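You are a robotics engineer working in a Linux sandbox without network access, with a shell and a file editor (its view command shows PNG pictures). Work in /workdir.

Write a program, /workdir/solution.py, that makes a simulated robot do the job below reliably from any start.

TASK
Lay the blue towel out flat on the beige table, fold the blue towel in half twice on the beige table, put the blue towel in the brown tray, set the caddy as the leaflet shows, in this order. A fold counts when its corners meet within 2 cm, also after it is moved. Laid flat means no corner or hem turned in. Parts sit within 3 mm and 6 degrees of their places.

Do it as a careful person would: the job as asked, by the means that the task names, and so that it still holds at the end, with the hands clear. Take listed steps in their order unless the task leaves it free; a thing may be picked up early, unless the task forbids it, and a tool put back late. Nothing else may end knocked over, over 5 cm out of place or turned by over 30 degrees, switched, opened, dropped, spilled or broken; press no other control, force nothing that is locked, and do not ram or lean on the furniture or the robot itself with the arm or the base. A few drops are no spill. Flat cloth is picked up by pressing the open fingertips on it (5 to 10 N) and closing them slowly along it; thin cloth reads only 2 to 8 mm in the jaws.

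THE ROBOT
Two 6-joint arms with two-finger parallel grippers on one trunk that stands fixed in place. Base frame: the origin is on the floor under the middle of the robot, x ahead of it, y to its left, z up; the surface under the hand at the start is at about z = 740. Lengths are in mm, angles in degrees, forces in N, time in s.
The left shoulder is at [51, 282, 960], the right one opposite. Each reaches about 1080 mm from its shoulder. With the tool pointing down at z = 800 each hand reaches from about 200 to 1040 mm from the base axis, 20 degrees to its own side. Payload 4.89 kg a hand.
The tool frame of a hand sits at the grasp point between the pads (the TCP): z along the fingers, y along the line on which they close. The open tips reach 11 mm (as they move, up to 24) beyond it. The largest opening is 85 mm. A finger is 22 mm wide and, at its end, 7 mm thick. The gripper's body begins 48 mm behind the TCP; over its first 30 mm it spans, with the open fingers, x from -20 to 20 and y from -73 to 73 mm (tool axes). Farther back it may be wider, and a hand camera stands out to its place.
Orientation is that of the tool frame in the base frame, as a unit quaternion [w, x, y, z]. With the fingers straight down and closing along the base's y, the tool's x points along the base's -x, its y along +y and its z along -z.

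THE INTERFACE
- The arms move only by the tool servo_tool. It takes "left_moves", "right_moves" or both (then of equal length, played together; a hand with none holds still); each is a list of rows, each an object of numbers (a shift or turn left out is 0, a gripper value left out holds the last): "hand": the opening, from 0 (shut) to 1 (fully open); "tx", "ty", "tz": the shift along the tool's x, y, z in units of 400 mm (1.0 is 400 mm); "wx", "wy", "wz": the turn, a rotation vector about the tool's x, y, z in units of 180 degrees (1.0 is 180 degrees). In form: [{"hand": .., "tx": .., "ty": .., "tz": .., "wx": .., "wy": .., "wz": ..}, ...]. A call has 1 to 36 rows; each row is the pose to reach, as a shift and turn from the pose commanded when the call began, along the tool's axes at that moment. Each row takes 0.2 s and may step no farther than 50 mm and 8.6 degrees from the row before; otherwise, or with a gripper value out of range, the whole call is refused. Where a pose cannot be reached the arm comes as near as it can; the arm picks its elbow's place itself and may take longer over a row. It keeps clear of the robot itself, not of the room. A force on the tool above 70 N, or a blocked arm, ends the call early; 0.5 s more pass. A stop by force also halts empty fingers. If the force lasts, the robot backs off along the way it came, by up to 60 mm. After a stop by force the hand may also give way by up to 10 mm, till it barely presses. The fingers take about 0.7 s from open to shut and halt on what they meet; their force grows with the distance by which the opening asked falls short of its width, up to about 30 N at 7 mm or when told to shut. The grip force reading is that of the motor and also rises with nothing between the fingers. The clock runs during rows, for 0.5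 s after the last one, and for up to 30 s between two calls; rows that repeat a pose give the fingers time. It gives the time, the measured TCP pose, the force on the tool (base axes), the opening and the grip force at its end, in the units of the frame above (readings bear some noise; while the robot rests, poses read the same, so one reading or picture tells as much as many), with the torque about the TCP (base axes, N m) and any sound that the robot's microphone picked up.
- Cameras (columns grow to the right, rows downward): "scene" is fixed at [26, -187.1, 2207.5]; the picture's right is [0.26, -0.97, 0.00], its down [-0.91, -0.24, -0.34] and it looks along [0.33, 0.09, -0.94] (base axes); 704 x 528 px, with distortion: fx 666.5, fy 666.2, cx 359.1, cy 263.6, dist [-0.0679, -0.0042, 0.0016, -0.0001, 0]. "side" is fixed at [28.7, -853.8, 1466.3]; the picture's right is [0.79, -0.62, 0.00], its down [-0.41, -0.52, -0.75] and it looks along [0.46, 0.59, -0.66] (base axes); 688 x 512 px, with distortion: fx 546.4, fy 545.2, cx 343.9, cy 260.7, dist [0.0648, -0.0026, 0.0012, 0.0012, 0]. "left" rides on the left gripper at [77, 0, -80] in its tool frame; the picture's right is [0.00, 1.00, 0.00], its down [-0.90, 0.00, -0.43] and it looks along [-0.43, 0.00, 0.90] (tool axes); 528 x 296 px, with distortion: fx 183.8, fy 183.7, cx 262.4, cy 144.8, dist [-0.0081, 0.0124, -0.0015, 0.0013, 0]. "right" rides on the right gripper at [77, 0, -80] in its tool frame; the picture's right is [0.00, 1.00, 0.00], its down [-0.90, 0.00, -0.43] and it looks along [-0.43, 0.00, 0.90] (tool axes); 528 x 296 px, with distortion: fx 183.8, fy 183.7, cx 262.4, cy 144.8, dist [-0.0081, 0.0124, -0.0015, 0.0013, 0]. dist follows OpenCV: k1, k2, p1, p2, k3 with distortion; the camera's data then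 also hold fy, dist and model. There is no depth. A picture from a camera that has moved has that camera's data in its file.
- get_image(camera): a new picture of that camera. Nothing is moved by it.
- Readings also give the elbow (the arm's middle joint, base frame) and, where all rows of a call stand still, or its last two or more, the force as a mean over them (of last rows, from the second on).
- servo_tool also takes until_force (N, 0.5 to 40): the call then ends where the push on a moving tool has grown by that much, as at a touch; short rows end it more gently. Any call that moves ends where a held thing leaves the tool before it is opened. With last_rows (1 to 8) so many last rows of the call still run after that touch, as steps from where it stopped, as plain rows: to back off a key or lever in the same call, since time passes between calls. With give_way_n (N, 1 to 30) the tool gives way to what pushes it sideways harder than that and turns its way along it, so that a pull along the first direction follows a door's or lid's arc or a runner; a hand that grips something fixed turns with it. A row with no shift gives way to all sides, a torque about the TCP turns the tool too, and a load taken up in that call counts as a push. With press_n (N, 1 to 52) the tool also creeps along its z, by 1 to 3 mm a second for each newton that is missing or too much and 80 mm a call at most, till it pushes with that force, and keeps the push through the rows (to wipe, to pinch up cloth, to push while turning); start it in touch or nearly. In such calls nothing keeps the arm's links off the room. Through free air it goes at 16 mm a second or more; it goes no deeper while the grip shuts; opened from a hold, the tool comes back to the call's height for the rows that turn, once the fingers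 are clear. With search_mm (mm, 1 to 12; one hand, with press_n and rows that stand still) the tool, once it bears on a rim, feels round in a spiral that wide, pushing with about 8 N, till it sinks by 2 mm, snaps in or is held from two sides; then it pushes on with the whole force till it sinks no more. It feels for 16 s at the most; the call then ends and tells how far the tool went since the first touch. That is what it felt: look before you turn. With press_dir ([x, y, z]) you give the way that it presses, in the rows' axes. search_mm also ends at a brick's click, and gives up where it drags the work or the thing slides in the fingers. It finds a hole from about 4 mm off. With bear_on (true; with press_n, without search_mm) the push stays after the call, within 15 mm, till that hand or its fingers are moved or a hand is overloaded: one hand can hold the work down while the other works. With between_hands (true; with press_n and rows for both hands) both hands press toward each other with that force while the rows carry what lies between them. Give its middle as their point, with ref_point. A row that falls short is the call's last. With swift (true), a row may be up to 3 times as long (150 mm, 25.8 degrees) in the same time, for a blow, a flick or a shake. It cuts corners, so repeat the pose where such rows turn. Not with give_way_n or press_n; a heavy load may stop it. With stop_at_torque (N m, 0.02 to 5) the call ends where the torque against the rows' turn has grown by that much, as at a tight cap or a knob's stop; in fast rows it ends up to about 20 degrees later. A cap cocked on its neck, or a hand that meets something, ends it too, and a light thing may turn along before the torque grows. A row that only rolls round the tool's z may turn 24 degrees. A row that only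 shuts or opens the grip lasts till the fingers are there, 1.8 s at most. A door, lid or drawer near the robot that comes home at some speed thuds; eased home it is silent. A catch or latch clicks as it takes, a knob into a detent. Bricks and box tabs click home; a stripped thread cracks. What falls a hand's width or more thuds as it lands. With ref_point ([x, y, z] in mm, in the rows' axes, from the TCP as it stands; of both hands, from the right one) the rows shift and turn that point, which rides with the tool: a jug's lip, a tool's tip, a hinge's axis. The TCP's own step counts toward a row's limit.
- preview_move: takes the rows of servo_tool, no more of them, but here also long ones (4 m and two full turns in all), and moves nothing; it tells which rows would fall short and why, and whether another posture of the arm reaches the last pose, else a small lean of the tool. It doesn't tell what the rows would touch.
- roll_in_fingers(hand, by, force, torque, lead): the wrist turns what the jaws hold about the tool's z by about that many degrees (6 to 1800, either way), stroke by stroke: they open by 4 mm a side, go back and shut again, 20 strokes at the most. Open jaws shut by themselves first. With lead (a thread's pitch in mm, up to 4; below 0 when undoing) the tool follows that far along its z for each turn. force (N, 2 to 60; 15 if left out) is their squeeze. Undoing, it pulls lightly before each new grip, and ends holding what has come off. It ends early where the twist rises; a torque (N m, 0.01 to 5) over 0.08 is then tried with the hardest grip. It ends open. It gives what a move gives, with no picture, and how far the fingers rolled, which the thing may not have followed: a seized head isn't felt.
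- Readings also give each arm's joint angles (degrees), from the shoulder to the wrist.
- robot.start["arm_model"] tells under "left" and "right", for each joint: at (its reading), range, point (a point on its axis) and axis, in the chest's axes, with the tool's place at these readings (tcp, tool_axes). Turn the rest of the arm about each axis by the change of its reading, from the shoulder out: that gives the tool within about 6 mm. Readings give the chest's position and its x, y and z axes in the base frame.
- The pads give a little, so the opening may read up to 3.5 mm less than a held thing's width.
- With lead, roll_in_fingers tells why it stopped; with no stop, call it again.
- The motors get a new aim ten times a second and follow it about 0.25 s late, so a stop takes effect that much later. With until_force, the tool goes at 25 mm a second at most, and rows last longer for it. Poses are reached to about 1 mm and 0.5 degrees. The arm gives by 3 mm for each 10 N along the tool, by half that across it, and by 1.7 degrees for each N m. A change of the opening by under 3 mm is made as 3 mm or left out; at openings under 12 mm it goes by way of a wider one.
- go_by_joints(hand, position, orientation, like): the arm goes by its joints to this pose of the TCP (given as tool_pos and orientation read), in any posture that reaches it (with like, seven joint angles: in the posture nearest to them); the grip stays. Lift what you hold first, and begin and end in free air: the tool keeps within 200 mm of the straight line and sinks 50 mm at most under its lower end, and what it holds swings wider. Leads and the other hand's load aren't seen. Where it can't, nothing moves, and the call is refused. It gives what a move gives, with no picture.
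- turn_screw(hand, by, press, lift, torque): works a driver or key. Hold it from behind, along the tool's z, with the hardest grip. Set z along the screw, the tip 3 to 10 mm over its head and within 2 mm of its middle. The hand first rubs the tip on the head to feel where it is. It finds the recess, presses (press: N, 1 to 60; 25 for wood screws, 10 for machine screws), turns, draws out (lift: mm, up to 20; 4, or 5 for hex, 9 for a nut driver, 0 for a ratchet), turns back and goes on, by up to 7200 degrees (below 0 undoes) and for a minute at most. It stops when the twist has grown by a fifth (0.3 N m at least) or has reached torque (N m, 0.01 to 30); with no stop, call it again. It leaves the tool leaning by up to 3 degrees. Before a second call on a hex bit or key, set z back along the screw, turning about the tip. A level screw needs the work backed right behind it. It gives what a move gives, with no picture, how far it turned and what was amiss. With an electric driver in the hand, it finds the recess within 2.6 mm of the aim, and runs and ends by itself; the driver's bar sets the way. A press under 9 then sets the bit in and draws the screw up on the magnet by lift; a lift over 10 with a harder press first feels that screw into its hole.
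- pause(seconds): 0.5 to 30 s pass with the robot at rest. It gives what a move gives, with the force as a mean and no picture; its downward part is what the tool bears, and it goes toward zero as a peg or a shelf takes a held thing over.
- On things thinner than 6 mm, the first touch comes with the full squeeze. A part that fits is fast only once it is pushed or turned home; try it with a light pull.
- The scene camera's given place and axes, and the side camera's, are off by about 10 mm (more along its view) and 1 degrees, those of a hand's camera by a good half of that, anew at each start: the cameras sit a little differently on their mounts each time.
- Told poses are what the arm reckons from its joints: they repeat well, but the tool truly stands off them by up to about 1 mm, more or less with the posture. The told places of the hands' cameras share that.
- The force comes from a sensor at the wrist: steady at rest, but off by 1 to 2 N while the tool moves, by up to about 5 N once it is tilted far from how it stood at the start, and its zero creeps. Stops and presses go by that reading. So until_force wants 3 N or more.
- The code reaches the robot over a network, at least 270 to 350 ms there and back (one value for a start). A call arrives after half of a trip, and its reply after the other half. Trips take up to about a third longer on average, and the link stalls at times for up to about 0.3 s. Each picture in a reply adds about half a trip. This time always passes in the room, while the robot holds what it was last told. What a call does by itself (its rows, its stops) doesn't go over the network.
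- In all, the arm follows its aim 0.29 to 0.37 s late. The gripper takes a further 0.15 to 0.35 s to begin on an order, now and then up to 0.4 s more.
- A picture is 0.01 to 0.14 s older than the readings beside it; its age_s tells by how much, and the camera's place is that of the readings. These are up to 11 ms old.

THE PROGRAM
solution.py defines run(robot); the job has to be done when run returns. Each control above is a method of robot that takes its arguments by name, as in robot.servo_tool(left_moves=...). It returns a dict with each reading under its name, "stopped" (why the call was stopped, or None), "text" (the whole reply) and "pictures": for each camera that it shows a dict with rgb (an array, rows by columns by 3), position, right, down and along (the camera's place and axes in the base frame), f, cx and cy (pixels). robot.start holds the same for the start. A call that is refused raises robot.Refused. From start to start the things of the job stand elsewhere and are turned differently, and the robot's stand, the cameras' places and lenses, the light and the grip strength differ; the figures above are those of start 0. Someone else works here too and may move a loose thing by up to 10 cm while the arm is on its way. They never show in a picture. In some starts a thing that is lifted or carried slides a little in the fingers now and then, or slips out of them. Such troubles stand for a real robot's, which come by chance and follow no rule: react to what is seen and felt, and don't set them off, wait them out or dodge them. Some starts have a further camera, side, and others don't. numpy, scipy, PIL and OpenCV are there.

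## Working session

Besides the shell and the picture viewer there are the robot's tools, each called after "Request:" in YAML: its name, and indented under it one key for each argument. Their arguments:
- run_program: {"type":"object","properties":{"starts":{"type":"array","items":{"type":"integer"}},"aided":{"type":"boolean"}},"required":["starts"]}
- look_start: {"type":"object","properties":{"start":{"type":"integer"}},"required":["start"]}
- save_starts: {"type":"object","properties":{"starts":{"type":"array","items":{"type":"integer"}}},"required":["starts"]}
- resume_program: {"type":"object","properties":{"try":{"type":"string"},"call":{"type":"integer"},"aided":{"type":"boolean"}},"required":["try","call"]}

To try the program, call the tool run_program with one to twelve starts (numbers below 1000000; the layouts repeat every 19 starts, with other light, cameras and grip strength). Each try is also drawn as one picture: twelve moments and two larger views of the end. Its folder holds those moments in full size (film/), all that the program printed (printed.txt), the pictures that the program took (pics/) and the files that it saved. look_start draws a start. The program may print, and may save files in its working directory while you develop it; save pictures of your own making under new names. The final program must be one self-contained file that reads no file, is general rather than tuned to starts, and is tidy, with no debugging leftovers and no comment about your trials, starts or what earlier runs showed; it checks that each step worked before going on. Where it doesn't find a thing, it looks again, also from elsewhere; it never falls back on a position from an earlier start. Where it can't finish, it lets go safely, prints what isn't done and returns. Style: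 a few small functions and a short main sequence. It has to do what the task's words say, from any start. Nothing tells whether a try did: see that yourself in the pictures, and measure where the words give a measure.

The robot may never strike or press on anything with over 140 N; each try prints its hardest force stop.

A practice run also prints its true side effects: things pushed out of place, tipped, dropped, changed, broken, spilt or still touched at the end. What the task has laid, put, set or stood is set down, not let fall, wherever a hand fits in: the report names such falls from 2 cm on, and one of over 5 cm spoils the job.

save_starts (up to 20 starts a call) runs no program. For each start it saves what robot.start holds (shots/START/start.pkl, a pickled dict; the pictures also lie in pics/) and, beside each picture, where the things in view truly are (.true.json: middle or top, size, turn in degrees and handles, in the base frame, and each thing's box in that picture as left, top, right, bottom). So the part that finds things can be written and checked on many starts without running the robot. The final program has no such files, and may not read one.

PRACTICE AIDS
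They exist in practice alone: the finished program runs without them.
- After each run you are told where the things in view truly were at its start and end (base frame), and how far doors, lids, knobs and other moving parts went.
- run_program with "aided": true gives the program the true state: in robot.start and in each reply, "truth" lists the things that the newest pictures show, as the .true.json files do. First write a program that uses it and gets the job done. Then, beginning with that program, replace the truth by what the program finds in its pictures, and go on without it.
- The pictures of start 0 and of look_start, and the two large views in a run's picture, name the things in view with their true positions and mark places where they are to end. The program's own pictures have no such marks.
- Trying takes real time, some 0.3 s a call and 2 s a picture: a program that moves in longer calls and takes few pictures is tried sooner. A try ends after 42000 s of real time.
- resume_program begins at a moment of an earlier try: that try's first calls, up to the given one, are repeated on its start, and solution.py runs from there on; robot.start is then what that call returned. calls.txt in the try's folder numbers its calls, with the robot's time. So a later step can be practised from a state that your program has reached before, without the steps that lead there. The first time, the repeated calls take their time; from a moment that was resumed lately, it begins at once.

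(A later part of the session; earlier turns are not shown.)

View /workdir/v/a.png

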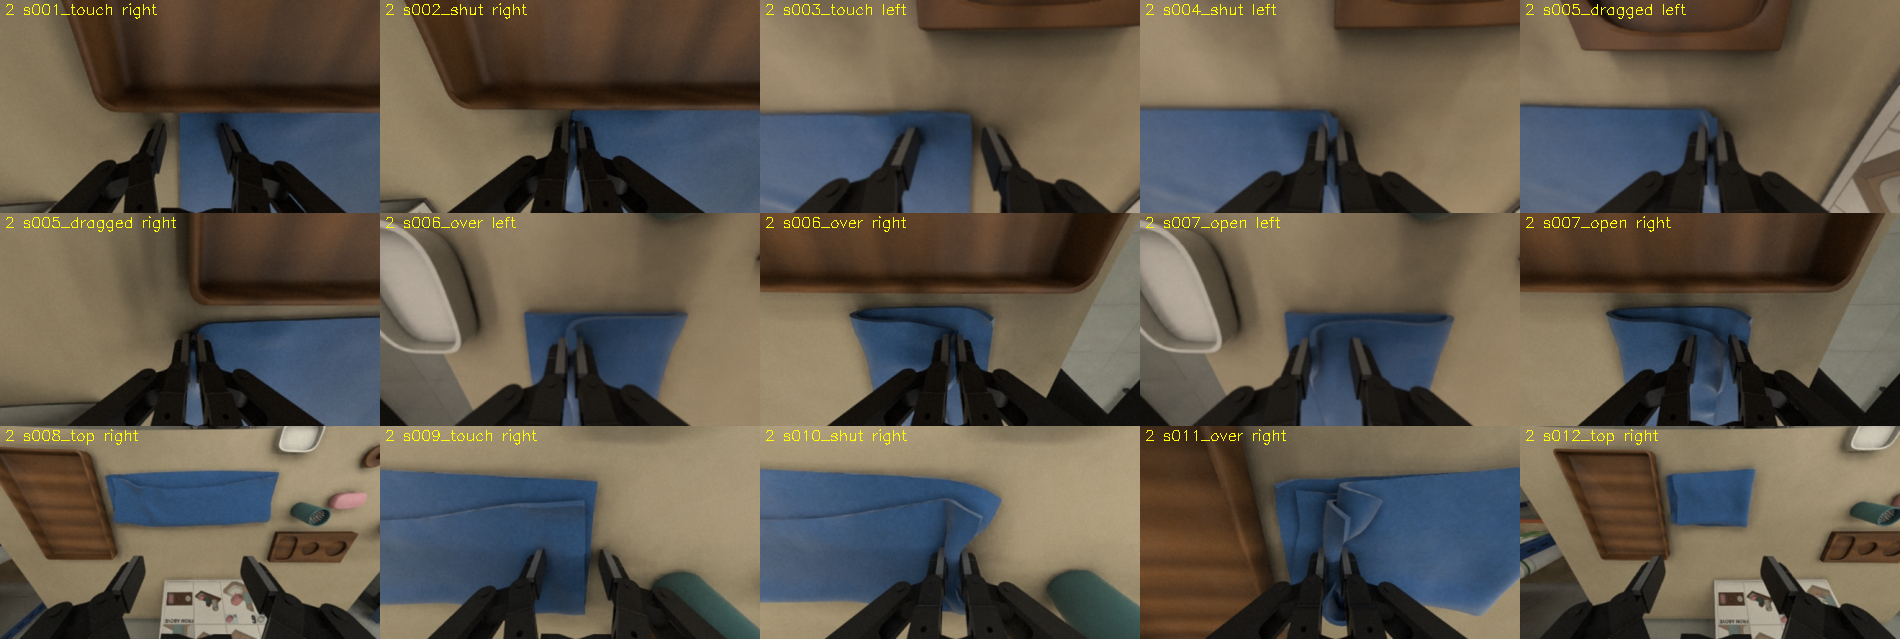

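```bash
cd /workdir && ls && cat src/base.py src/view.py src/dev.py
```

```text
__pycache__
exp
kin.py
lg.sh
mk.sh
pics
runs
shots
show.py
solution.py
src
start0
t.py
v
import math
from collections import namedtuple

import cv2
import numpy as np
from scipy import ndimage, optimize
from scipy.spatial.transform import Rotation

HANDS = ("left", "right")
SIDE = {"left": 1, "right": -1}
OTHER = {"left": "right", "right": "left"}
ARM_BASE = {"left": np.array([60.0, 420.0]), "right": np.array([60.0, -420.0])}
UP = np.array([0.0, 0.0, 1.0])
TABLE_Z = 740.0
OPEN = 85.0


class Trouble(Exception):
    """A step that could not be done."""


# ---------------------------------------------------------------- geometry

def size(v):
    return float(np.linalg.norm(v))


def unit(v):
    return np.asarray(v, float) / max(size(v), 1e-9)


def at(xy, z):
    return np.array([xy[0], xy[1], z], float)


def heading(v):
    return math.degrees(math.atan2(v[1], v[0]))


def along(angle):
    return np.array([math.cos(math.radians(angle)), math.sin(math.radians(angle))])


def across(v):
    return np.array([-v[1], v[0]])


def wrap(angle, period=360.0):
    return (angle + period / 2) % period - period / 2


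def rotation(degrees):
    return Rotation.from_rotvec(np.radians(degrees)).as_matrix()


def tool_axes(yaw, lean):
    """Fingers down, turned by yaw, then swung so that the tips lean along the level vector lean (degrees)."""
    return rotation([lean[1], -lean[0], 0]) @ rotation(UP * yaw) @ np.diag([-1.0, 1.0, -1.0])


def tip_reach(width):
    """How far the fingertips stand beyond the TCP at this opening."""
    return 24.0 - 57.15 + math.sqrt(57.15 ** 2 - (width / 2 - 5.5) ** 2)


def bearing(hand, point):
    return heading(np.asarray(point[:2]) - ARM_BASE[hand])


def distance(hand, point):
    return size(np.asarray(point[:2]) - ARM_BASE[hand])


def lean_to_reach(hand, point):
    """The least outward lean with which the arm reaches this point."""
    for lean in range(0, 76, 3):
        cos, sin = along(lean)
        out = math.sqrt(max((distance(hand, point) - 242 * sin) ** 2 - 127 ** 2, 0)) - 100 * cos
        if math.hypot(out, point[2] + 242 * cos - 100 * sin - 960) < 795:
            break
    return along(bearing(hand, point)) * lean


# ---------------------------------------------------------------- motion

Pose = namedtuple("Pose", "pos yaw lean width", defaults=(None,) * 4)


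class Rig:
    """The robot, moved by poses in the base frame. A pose's fields left as None keep their value."""

    def __init__(self, robot):
        self.robot = robot
        self.state = dict(robot.start)
        self.aim = {h: Pose(yaw=0.0, width=OPEN) for h in HANDS}
        self.aim = {h: self.commanded(h) for h in HANDS}

    def position(self, hand):
        return np.array(self.state[hand + "_tool_pos"], float)

    def axes(self, hand):
        return Rotation.from_quat(np.roll(self.state[hand + "_orientation"], -1)).as_matrix()

    def width(self, hand):
        return self.state[hand + "_gripper_width"]

    def force(self, hand):
        return np.array(self.state[hand + "_contact_force"], float)

    def commanded(self, hand):
        """The pose that the motors aim at: the measured one, less what the arm gives under load."""
        axes, last = self.axes(hand), self.aim[hand]
        push = axes.T @ self.force(hand)
        give = axes @ (push * (0.15, 0.15, 0.3)) * (size(push) > 3)
        lean = unit(axes[:2, 2]) * math.degrees(math.atan2(size(axes[:2, 2]), -axes[2, 2]))
        yaw = heading(rotation([-lean[1], lean[0], 0]) @ -axes[:, 0])
        return Pose(self.position(hand) - give, last.yaw + wrap(yaw - last.yaw), lean, last.width)

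    def legs(self, hand, poses):
        chain = [self.aim[hand]]
        for pose in poses:
            chain.append(Pose(*(old if new is None else np.array(new, float) for old, new in zip(chain[-1], pose))))
        return list(zip(chain, chain[1:]))

    def rows(self, hand, steps):
        origin, axes = self.commanded(hand).pos, self.axes(hand)
        rows = []
        for step in steps:
            shift = axes.T @ (step.pos - origin) / 400
            spin = Rotation.from_matrix(axes.T @ tool_axes(step.yaw, step.lean)).as_rotvec() / math.pi
            values = [*shift, *spin, np.clip(step.width / OPEN, 0, 1)]
            rows.append(dict(zip(("tx", "ty", "tz", "wx", "wy", "wz", "hand"), map(float, values))))
        return rows

    def move(self, paths, speed=210.0, jaw_speed=500.0, hold=0, **options):
        """Take the hands through their lists of poses together. Returns why they fell short, or None."""
        legs = {h: self.legs(h, poses) for h, poses in paths.items()}
        counts = [max(row_count(a, b, speed, jaw_speed) for a, b in group) for group in zip(*legs.values())]
        steps = {h: [Pose(*(x + (y - x) * k / n for x, y in zip(a, b))) for (a, b), n in zip(legs[h], counts) for k in range(1, n + 1)]
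                 for h in legs}
        for first in range(0, sum(counts) + hold, 36):
            part = {h: (s + s[-1:] * hold)[first:first + 36] for h, s in steps.items()}
            self.state.update(self.robot.servo_tool(**{h + "_moves": self.rows(h, s) for h, s in part.items()}, **options))
            why = self.settle({h: s[-1] for h, s in part.items()}, "press_n" in options)
            if why:
                return why
        return None

    def settle(self, goals, pressed):
        """Note where the hands stand after a call, and tell why if that is not at their goals."""
        why = self.state["stopped"]
        for hand, goal in goals.items():
            self.aim[hand] = goal
            true = self.commanded(hand)
            short = size(true.pos - goal.pos) > 7 or size([true.yaw - goal.yaw, *(true.lean - goal.lean)]) > 3
            if short or pressed or self.state["stopped"]:
                self.aim[hand] = true._replace(yaw=wrap(true.yaw))
            if short and not pressed:
                why = why or f"the {hand} arm fell short"
        return why

    def go(self, hand, pos=None, yaw=None, lean=None, width=None, **options):
        return self.move({hand: [Pose(pos, yaw, lean, width)]}, **options)

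    def picture(self, camera):
        self.state.update(self.robot.get_image(camera=camera))
        return self.state["pictures"][camera]


def row_count(a, b, speed, jaw_speed):
    swing = size([b.yaw - a.yaw, size(b.lean - a.lean)])
    return max(1, math.ceil(max(size(b.pos - a.pos) / speed, swing / 36, abs(b.width - a.width) / jaw_speed) / 0.2 - 1e-6))


class View:
    """A picture with its camera, to go between pixels and the base frame."""

    def __init__(self, picture):
        self.rgb = picture["rgb"]
        self.origin = np.array(picture["position"], float)
        self.axes = Rotation.from_matrix(np.array([picture[k] for k in ("right", "down", "along")]).T).as_matrix()
        self.lens = np.array([[picture["f"], 0, picture["cx"]], [0, picture.get("fy", picture["f"]), picture["cy"]], [0, 0, 1.0]])
        self.dist = np.array(picture.get("dist", np.zeros(5)), float)

    def pixels(self, points):
        q = (np.asarray(points, float) - self.origin) @ self.axes
        depth = np.maximum(q[..., 2], 1e-3)
        x, y = np.clip(q[..., 0] / depth, -1.8, 1.8), np.clip(q[..., 1] / depth, -1.8, 1.8)
        k1, k2, p1, p2, k3 = self.dist
        r2 = x * x + y * y
        radial = 1 + r2 * (k1 + r2 * (k2 + r2 * k3))
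        u = x * radial + 2 * p1 * x * y + p2 * (r2 + 2 * x * x)
        v = y * radial + p1 * (r2 + 2 * y * y) + 2 * p2 * x * y
        return np.stack([u, v], -1) * np.diag(self.lens)[:2] + self.lens[:2, 2]

    def rays(self, pixels):
        """Directions of these pixels in the camera's own axes."""
        flat = cv2.undistortPoints(np.asarray(pixels, float).reshape(-1, 1, 2), self.lens, self.dist)[:, 0]
        return np.c_[flat, np.ones(len(flat))]

    def on_level(self, pixels, z):
        rays = self.rays(pixels) @ self.axes.T
        return self.origin + rays * ((z - self.origin[2]) / rays[:, 2:])

    def plan(self, centre, half, z, step=1.0, image=None):
        xs = np.arange(-half, half + step / 2, step)
        X, Y = np.meshgrid(centre[0] - xs, centre[1] - xs, indexing="ij")
        px = self.pixels(np.stack([X, Y, np.full_like(X, z)], -1)).astype(np.float32)
        return cv2.remap(self.rgb if image is None else image, px[..., 0], px[..., 1], cv2.INTER_LINEAR)


def blueness(rgb):
    r, g, b = np.moveaxis(rgb.astype(np.float32) + 4, -1, 0)
    return (b - r) / (b + r)


import pickle, time as _time
_n = [0]
def truth(rig, name="blue towel"):
    t = rig.state.get("truth")
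    if isinstance(t, dict):
        t = t.get("things", t)
    for a in t or []:
        if a["name"] == name:
            return a
def snap(rig, tag, cams=("scene", "side")):
    out = {}
    for c in cams:
        out[c] = rig.picture(c)
    _n[0] += 1
    pickle.dump({"pics": out, "state": {k: v for k, v in rig.state.items() if k != "pictures"}}, open("s%03d_%s.pkl" % (_n[0], tag), "wb"))
    t = truth(rig)
    print("SNAP", _n[0], tag, "t=%.1f" % rig.state["time"], t and (t["own_corners"], t["lies_open"]))
    return out
def say(rig, tag, hands=HANDS):
    print(tag, "t=%.1f" % rig.state["time"], "stop:", rig.state["stopped"], *["| %s %s F %s w %.1f g %.1f" % (h[0], rig.state[h + "_tool_pos"], rig.state[h + "_contact_force"], rig.width(h), rig.state[h + "_grasp_force"]) for h in hands])
```

```bash
cd /workdir && cat exp/common.py && cat exp/e5.py exp/e6.py && cat show.py lg.sh mk.sh && ls runs shots
```

```text
import sys
sys.stdout = open("log.txt", "w", buffering=1)
_settle = Rig.settle
def _s(self, goals, pressed):
    why = _settle(self, goals, pressed)
    if why and "force on the tool changed" not in why:
        print("WHY t=%.1f" % self.state["time"], why, "||", self.state["text"].split("\n")[-1][:300], {h: (g.pos.round(), round(float(g.yaw)), g.lean.round(), self.state[h + "_joint angles"]) for h, g in goals.items()})
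    return why
Rig.settle = _s
ZERO = np.zeros(2)
def stance(hand, p, yaw, width=None):
    return Pose(p, yaw, lean_to_reach(hand, p), width)

def overview(rig, hand, c, tag, z=1040, yaw=0):
    p = at(np.asarray(c[:2]) - along(yaw) * 10, z)
    rig.move({hand: [stance(hand, p, yaw, 85)]}, hold=1)
    return View(snap(rig, tag, (hand,))[hand])

def inward(view, c, radius=45):
    m = blueness(view.plan(c, radius, c[2])) > 0.12
    i, j = np.nonzero(m)
    d = np.c_[radius - i, radius - j]
    d = d[np.linalg.norm(d, axis=1) < radius]
    return unit(d.mean(0))

def pinch(rig, hand, p, yaw, width, tag, press=7, lean=ZERO):
    z = TABLE_Z + tip_reach(width)
    rig.move({hand: [Pose(at(p, 860), yaw, lean, width), Pose(at(p, z + 22))]})
    rig.go(hand, at(p, z - 10), speed=50, until_force=4)
    say(rig, "touch", [hand])
    snap(rig, tag + "touch", (hand,))
    rig.go(hand, width=0, jaw_speed=30, press_n=press, hold=2)
    say(rig, "shut", [hand])
    snap(rig, tag + "shut", (hand,))

def high(hand, P, z, lean=70):
    b = bearing(hand, P)
    return Pose(at(P, z), b - 90 * SIDE[hand], along(b) * lean)

def corners(rig):
    rig.picture("scene")
    return np.array(truth(rig)["own_corners"])

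def take_tip(rig, taker, P):
    way = bearing(taker, P)
    holder = OTHER[taker]
    rig.go(taker, at(P - along(way) * 130, 980), way, along(way) * 55, 85, hold=1)
    snap(rig, "tipA", (taker,))
    c = corners(rig); tip = c[np.argmin(c[:, 2])]
    drop = tip[2] - 870
    for k in (0.5, 1):
        rig.go(holder, at(P, 1420 - drop * k), hold=1)
        snap(rig, "tipB", (taker,))
    c = corners(rig); tip = c[np.argmin(c[:, 2])]
    g = tip + UP * 18 - rig.axes(taker)[:, 2] * 8
    rig.move({taker: [Pose(g - at(along(way), 0) * 70), Pose(g)]}, speed=150)
    snap(rig, "tipD", (taker,))
    rig.go(taker, width=0, jaw_speed=100, hold=2)
    say(rig, "took")
    snap(rig, "tipE", (taker,))

def bridge(c, half, z, lean=ZERO):
    return {h: Pose(np.array([c[0], c[1] + SIDE[h] * half, z]), -90 * SIDE[h], lean) for h in HANDS}

def both(rig, *poses, **kw):
    return rig.move({h: [p[h] for p in poses] for h in HANDS}, **kw)

def stretch(rig, c, half, z):
    both(rig, bridge(c, half, z))
    both(rig, bridge(c, half + 70, z), until_force=3)
    say(rig, "taut")
    return size(rig.position("left") - rig.position("right")) / 2

def hem_pinch(rig, hems, depth=35, width=50, tilt=0, press=7):
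    """hems: hand -> (point on hem, inward unit)"""
    poses = {}
    for h, (p, d) in hems.items():
        yaw = wrap(heading(d) + 90, 180) 
        if abs(yaw) > 60: yaw = -SIDE[h] * abs(yaw) if yaw * SIDE[h] < 0 else yaw - SIDE[h] * 180
        c = p[:2] + d * (depth - width / 2)
        poses[h] = Pose(at(c, 850), yaw, d * tilt, width)
    both_(rig, poses, {h: Pose(at(q.pos, TABLE_Z + tip_reach(width) + 25)) for h, q in poses.items()})
    for h, q in poses.items():
        rig.go(h, at(q.pos, TABLE_Z + tip_reach(width) - 10), speed=50, until_force=4)
        say(rig, "touch", [h])
        snap(rig, "touch", (h,))
        d = at(hems[h][1], 0); p0 = rig.aim[h].pos
        rig.move({h: [Pose(p0 + d * (width - 12) / 2, width=12), Pose(width=0)]}, speed=20, press_n=press)
        say(rig, "shut", [h])
        snap(rig, "shut", (h,))

def both_(rig, *poses, **kw):
    return rig.move({h: [p[h] for p in poses] for h in poses[0]}, **kw)

def carry_over(rig, ends, peak, low, lean=0):
    starts = {h: rig.aim[h].pos for h in ends}
    path = []
    for s, z in ((0.08, 0.4), (0.25, 0.85), (0.5, 1), (0.75, 0.75), (0.92, 0.3), (1, 0)):
        path.append({h: Pose(at(starts[h][:2] + (ends[h] - starts[h][:2]) * s, starts[h][2] + low * s + peak * z), lean=-unit(ends[h] - starts[h][:2]) * lean * s) for h in ends})
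    both_(rig, *path, speed=120)


def run(robot):
    t0 = _time.time()
    rig = Rig(robot)
    T = np.array(truth(rig, "beige table")["top"][:2])
    P = np.array([np.clip(600, T[0] - 270, T[0] - 80), np.clip(0, T[1] - 150, T[1] + 80)])
    hand = "right" if T[1] < 0 else "left"
    other = OTHER[hand]
    rig.go(other, at(ARM_BASE[other] + (380, 0), 1050))
    c = np.array(truth(rig)["centre"])
    rig.go(hand, at(c, 900))
    pinch(rig, hand, c, 0, 50, "heap")
    rig.move({hand: [Pose(at(c, 900)), high(hand, P, 1100, 20), high(hand, P, 1420)]})
    take_tip(rig, other, P)
    # swap
    b = along(bearing(hand, P))
    rig.move({other: [high(other, P + (0, SIDE[other] * 90), 1150, 30), high(other, P, 1420)],
              hand: [Pose(at(P + (0, SIDE[hand] * 110), 1250), bearing(hand, P), b * 40), Pose(at(P + (0, SIDE[hand] * 110), 1220))]})
    rig.go(hand, width=85, hold=2)
    rig.go(hand, at(P - b * 130 + (0, SIDE[hand] * 60), 1180))
    snap(rig, "swapped")
    take_tip(rig, hand, P)
    Z = T + (-200, -10)
    both(rig, bridge(P, 180, 1100))
    half = stretch(rig, Z, 215, 1080) - 8
    snap(rig, "taut")
    both(rig, bridge(T + (-20, 0), half, 1000), bridge(T + (-60, 0), half, 920), bridge(T + (-290, 0), half, 815), speed=150)
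    snap(rig, "laid")
    rig.go("right", rig.aim["right"].pos + (-10, 25, -25))
    rig.go("right", width=50, hold=2)
    rig.go("right", at(rig.position("right"), 950))
    view = overview(rig, "right", T + (-180, -130), "top", 1000)
    c = corners(rig)
    k = int(np.argmin(np.linalg.norm(c - rig.position("left"), axis=1)))
    D = min((c[(k + 1) % 4], c[(k + 3) % 4]), key=lambda q: q[1])
    d = inward(view, D)
    yaw = wrap(heading(d) + 90, 180)
    pinch(rig, "right", D[:2] + d * 16, yaw, 50, "D")
    rig.go("right", rig.aim["right"].pos + UP * 60)
    Z = T + (-200, -25)
    both(rig, bridge(Z, 170, 1080))
    half = stretch(rig, Z, 180, 1080) - 6
    snap(rig, "long")
    both(rig, bridge(T + (0, -25), half, 1030), bridge(T + (-30, -25), half, 960), bridge(T + (-180, -25), half, 820), bridge(T + (-310, -25), half, 775), speed=150)
    snap(rig, "laid")
    both(rig, {h: Pose(width=40) for h in HANDS}, jaw_speed=100, hold=2)
    both(rig, {h: Pose(rig.aim[h].pos + (-15, 0, 100)) for h in HANDS})
    rig.go("left", at(T + (-250, 400), 1050), 0)
    overview(rig, "right", T + (-190, -25), "top")
    print(_time.time() - t0)


def run(robot):
    t0 = _time.time()
    rig = Rig(robot)
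    c = corners(rig)
    rig.go("left", at(c[3], 950))
    hem_pinch(rig, {"right": (c[0] + (0, 25, 0), np.array([-1., 0])), "left": (c[3] + (0, -25, 0), np.array([-1., 0]))})
    both_(rig, {h: Pose(rig.aim[h].pos + UP * 8) for h in HANDS}, {h: Pose(rig.aim[h].pos + (75, 10, 8)) for h in HANDS}, speed=100)
    snap(rig, "dragged", ("left", "right"))
    c = corners(rig)
    ends = {"right": c[1, :2] + (35, 25), "left": c[2, :2] + (35, -25)}
    print("ends", ends)
    carry_over(rig, ends, 65, 10)
    say(rig, "over")
    snap(rig, "over", ("left", "right"))
    both_(rig, {h: Pose(width=30) for h in HANDS})
    snap(rig, "open", ("left", "right"))
    both_(rig, {h: Pose(rig.aim[h].pos + (-20, 0, 50)) for h in HANDS}, {h: Pose(rig.aim[h].pos + (-20, 0, 150)) for h in HANDS}, speed=100)
    rig.go("left", at(c[3] + (-100, 250, 0), 1050), 0)
    overview(rig, "right", truth(rig)["centre"], "top")
    c = corners(rig)
    a, b = (c[2] + c[3]) / 2 + (62, 0, 0), (c[0] + c[1]) / 2 + (62, 0, 0)
    d = unit((b - a)[:2])
    hem_pinch(rig, {"right": (a, d)}, tilt=5)
    carry_over(rig, {"right": b[:2] - d * 35}, 120, 18)
    snap(rig, "over", ("right",))
    rig.go("right", width=35)
    p = rig.aim["right"].pos
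    rig.move({"right": [Pose(p + at(d * 20, 50)), Pose(p + at(d * 20, 150))]}, speed=100)
    overview(rig, "right", truth(rig)["centre"], "top")
    print(_time.time() - t0)
import sys,glob,pickle,cv2,numpy as np
# usage: show.py RUNGLOB cam1,cam2 [n1,n2..|tag1,tag2|-] cols width
runs=sorted(r for g in sys.argv[1].split(',') for r in glob.glob(f'/workdir/runs/{g}'))
cams=sys.argv[2].split(',')
sel=sys.argv[3].split(',') if len(sys.argv)>3 and sys.argv[3]!='-' else None
cols=int(sys.argv[4]) if len(sys.argv)>4 else 2
W=int(sys.argv[5]) if len(sys.argv)>5 else 528
ims=[]
for run in runs:
  for f in sorted(glob.glob(run+'/s[0-9]*.pkl')):
    name=f.split('/')[-1][:-4]; n=int(name[1:4])
    if sel and str(n) not in sel and name[5:] not in sel: continue
    d=pickle.load(open(f,'rb'))
    for c in cams:
        if c in d['pics']:
            im=d['pics'][c]['rgb'][:,:,::-1].copy()
            im=cv2.resize(im,(W,int(im.shape[0]*W/im.shape[1])),interpolation=cv2.INTER_AREA if W<im.shape[1] else cv2.INTER_CUBIC)
            cv2.putText(im,run.split('start')[-1]+' '+name+' '+c,(4,14),0,0.5,(0,255,255),1); ims.append(im)
rows=[]
for k in range(0,len(ims),cols):
    r=ims[k:k+cols]; H=max(i.shape[0] for i in r)
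    r=[np.pad(i,((0,H-i.shape[0]),(0,0),(0,0))) for i in r]
    r=np.hstack(r); rows.append(np.pad(r,((0,0),(0,W*cols-r.shape[1]),(0,0))))
cv2.imwrite('/workdir/v/a.png',np.vstack(rows))
#!/bin/bash
# lg.sh RUNGLOB REGEX
for d in /workdir/runs/$1; do echo "== ${d##*/}"; grep -E "$2" $d/log.txt | sed -E 's/stop: stopped in row[^|]*/S /; s/stop: None//; s/\.0([],])/\1/g' | cut -c1-${3:-170}; done
#!/bin/bash
cat "$@" > /workdir/solution.py && python3 -m py_compile /workdir/solution.py && wc -l /workdir/solution.py
runs:
002_start8
003_start10
004_start10
004_start11
004_start15
004_start2
005_start10
005_start18
005_start2
005_start3
005_start4
005_start5
006_start1
006_start2
006_start3
006_start4
007_start12
007_start2
007_start4
007_start8
008_start2

shots:
0
1
10
11
12
13
14
15
16
17
18
19
2
3
4
5
6
7
8
9
```

View /workdir/start0/pics/000_scene.png

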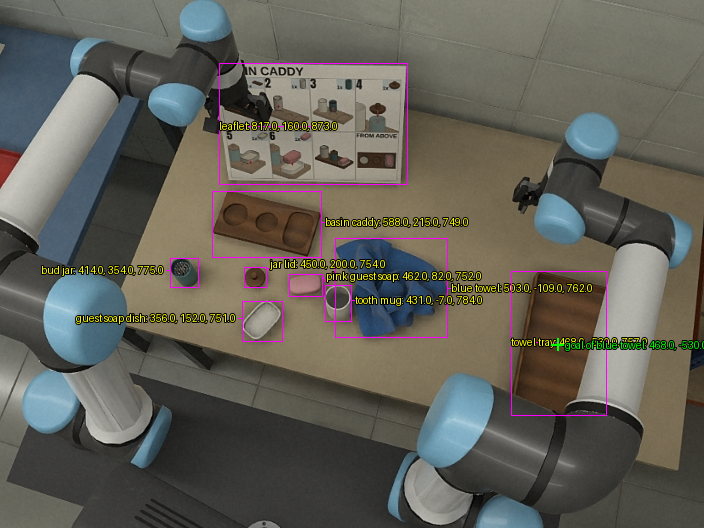

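```bash
cd /workdir && ls shots/0 shots/0/pics; cat shots/0/pics/*scene.true.json | python3 -c "
import json,sys
d=json.load(sys.stdin)
for t in (d if isinstance(d,list) else d.get('things',d)): print(t)
"; ls runs/008_start2 runs/008_start2/pics | head -60; cat kin.py | head -80
```

```text
shots/0:
pics
start.pkl

shots/0/pics:
000_left.json
000_left.png
000_left.true.json
000_right.json
000_right.png
000_right.true.json
000_scene.json
000_scene.png
000_scene.true.json
000_side.json
000_side.png
000_side.true.json
{'name': 'blue towel', 'centre': [503.0, -109.0, 762.0], 'corners': [[610.0, -84.0, 749.0], [568.0, 41.0, 744.0], [379.0, -82.0, 756.0], [526.0, -233.0, 757.0]], 'top_z': 812.0, 'own_corners': [[437.0, -120.0, 743.0], [548.0, -200.0, 743.0], [568.0, 41.0, 744.0], [404.0, -145.0, 783.0]], 'lies_open': 0.31, 'box': [335, 238, 447, 337]}
{'name': 'beige table', 'top': [628.0, -150.0, 740.0], 'size': [1290.0, 710.0], 'yaw': -90.0}
{'name': 'brown tray', 'top': [468.0, -530.0, 745.0], 'size': [206.0, 296.0], 'yaw': -90.0}
{'name': 'tooth mug', 'centre': [431.0, -7.0, 784.0], 'size': [56.0, 56.0, 88.0], 'yaw': 96.0, 'tilt': 0, 'foot_top_z': [740.0, 828.0], 'box': [325, 285, 351, 321]}
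{'name': 'bud jar', 'centre': [414.0, 354.0, 775.0], 'size': [48.0, 48.0, 70.0], 'yaw': 113.0, 'tilt': 0, 'foot_top_z': [740.0, 810.0], 'box': [170, 258, 198, 287]}
{'name': 'jar lid', 'centre': [450.0, 200.0, 754.0], 'size': [48.0, 48.0, 29.0], 'yaw': -87.0, 'tilt': 0, 'foot_top_z': [740.0, 769.0], 'box': [244, 267, 266, 287]}
{'name': 'guest soap dish', 'centre': [356.0, 152.0, 751.0], 'size': [58.0, 88.0, 22.0], 'yaw': 64.0, 'tilt': 0, 'foot_top_z': [740.0, 762.0], 'box': [242, 301, 282, 341]}
{'name': 'pink guest soap', 'centre': [462.0, 82.0, 752.0], 'size': [43.0, 73.0, 24.0], 'yaw': 23.0, 'tilt': 0, 'foot_top_z': [740.0, 764.0], 'box': [289, 274, 322, 296]}
{'name': 'leaflet', 'centre': [817.0, 160.0, 873.0], 'size': [420.0, 193.0, 265.0], 'yaw': -77.0, 'tilt': 0, 'foot_top_z': [740.0, 1005.0], 'box': [219, 63, 407, 184]}
{'name': 'basin caddy', 'centre': [588.0, 215.0, 749.0], 'size': [234.0, 110.0, 18.0], 'yaw': -90.0, 'tilt': 0, 'foot_top_z': [740.0, 758.0], 'box': [212, 191, 321, 257]}
{'name': 'towel tray', 'centre': [468.0, -530.0, 757.0], 'size': [220.0, 310.0, 35.0], 'yaw': -90.0, 'tilt': 0, 'foot_top_z': [740.0, 775.0], 'box': [511, 271, 606, 415]}
runs/008_start2:
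calls.txt
film
film.png
log.txt
pics
printed.txt
s001_touch.pkl
s002_shut.pkl
s003_touch.pkl
s004_shut.pkl
s005_dragged.pkl
s006_over.pkl
s007_open.pkl
s008_top.pkl
s009_touch.pkl
s010_shut.pkl
s011_over.pkl
s012_top.pkl
solution.py

runs/008_start2/pics:
091_right.json
091_right.png
092_scene.json
092_scene.png
097_right.json
097_right.png
099_right.json
099_right.png
101_left.json
101_left.png
104_left.json
104_left.png
106_left.json
106_left.png
107_right.json
107_right.png
108_scene.json
108_scene.png
110_left.json
110_left.png
111_right.json
111_right.png
113_left.json
113_left.png
114_right.json
114_right.png
119_right.json
119_right.png
120_scene.json
120_scene.png
123_right.json
123_right.png
125_right.json
125_right.png
128_right.json
128_right.png
132_right.json
132_right.png
import numpy as np, pickle, math
exec(open('/workdir/src/base.py').read())
S0=pickle.load(open('/workdir/shots/0/start.pkl','rb'))
class Arm:
    def __init__(s,hand,start=S0):
        m=start['arm_model'][hand]; keep=[0,1,3,4,5,6]
        s.at=np.array(m['at'])[keep]; s.rng=np.array(m['range'])[keep]
        ch=np.array(start['chest position'])
        s.pt=np.array(m['point'])[keep]+ch; s.ax=np.array([unit(a) for a in np.array(m['axis'])[keep]])
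        s.tcp=np.array(m['tcp'])+ch; s.R=Rotation.from_matrix(np.array(m['tool_axes']).T).as_matrix()
    def fk(s,q):
        R=np.eye(3); t=np.zeros(3); P=[];A=[]
        for p,a,d in zip(s.pt,s.ax,q-s.at):
            P.append(R@p+t);A.append(R@a)
            r=turn(a,d); t=t+R@(p-r@p); R=R@r
        return R@s.tcp+t,R@s.R,np.array(P),np.array(A)
    def ik(s,q,pos,axes,n=30):
        q=q.copy()
        for _ in range(n):
            p,R,P,A=s.fk(q)
            e=np.r_[(pos-p)/300,Rotation.from_matrix(axes@R.T).as_rotvec()]
            if np.linalg.norm(e)<1e-3: break
            J=np.r_[np.cross(A,p-P).T/300,A.T]
            dq=np.degrees(J.T@np.linalg.solve(J@J.T+1e-3*np.eye(6),e))
            q=np.clip(q+dq/max(1,np.abs(dq).max()/15),s.rng[:,0],s.rng[:,1])
        return q,np.linalg.norm(e)*300
    def path(s,q,pos,axes,n=8):
        p0,R0,_,_=s.fk(q); rv=Rotation.from_matrix(R0.T@axes).as_rotvec(); worst=0
        for k in range(1,n+1):
            q,e=s.ik(q,p0+(pos-p0)*k/n,R0@Rotation.from_rotvec(rv*k/n).as_matrix()); worst=max(worst,e)
        return q,worst
TABLES=[(628,-150),(928,-50),(628,-200),(778,-200),(678,300),(878,-100),(828,-50),(578,-300),(678,-100),(728,-50),(928,-150),(628,50)]
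BASE={'left':np.array([60,420.]),'right':np.array([60,-420.])}
```

```bash
cd /workdir && cat > t.py <<'E'
import cv2,numpy as np,json,glob
ims=[cv2.resize(cv2.imread(f'shots/{k}/pics/000_scene.png'),(400,300),interpolation=cv2.INTER_AREA) for k in range(20)]
for k,i in enumerate(ims): cv2.putText(i,str(k),(4,20),0,0.7,(0,255,255),2)
cv2.imwrite('v/a.png',np.vstack([np.hstack(ims[k:k+5]) for k in range(0,20,5)]))
for k in range(19):
    T={}
    for f in glob.glob(f'shots/{k}/pics/*.true.json'):
        d=json.load(open(f))
        for t in (d if isinstance(d,list) else d.get('things',d)): T[t['name']]=t
    c=np.array(T['beige table']['top'][:2])
    s=''
    for n in ['tooth mug','bud jar','jar lid','guest soap dish','pink guest soap','basin caddy']:
        if n not in T: s+=' ?'; continue
        p=np.array(T[n]['centre'][:2]); s+=' %s(%d,%d)d%d'%(n.split()[-1],*(p-c),np.linalg.norm(p-(60,420)))
    print(k,c.astype(int),s,T['basin caddy']['yaw'], T['leaflet']['centre'][:2]-c, T['leaflet']['yaw'])
E
python3 t.py
```

```text
0 [ 628 -150]  mug(-197,143)d565 jar(-214,504)d360 lid(-178,350)d447 dish(-272,302)d399 soap(-166,232)d525 caddy(-40,365)d566 -90.0 [189. 310.] -77.0Traceback (most recent call last):
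  File "/workdir/t.py", line 15, in <module>
    print(k,c.astype(int),s,T['basin caddy']['yaw'], T['leaflet']['centre'][:2]-c, T['leaflet']['yaw'])
                                                     ~^^^^^^^^^^^
KeyError: 'leaflet'
```

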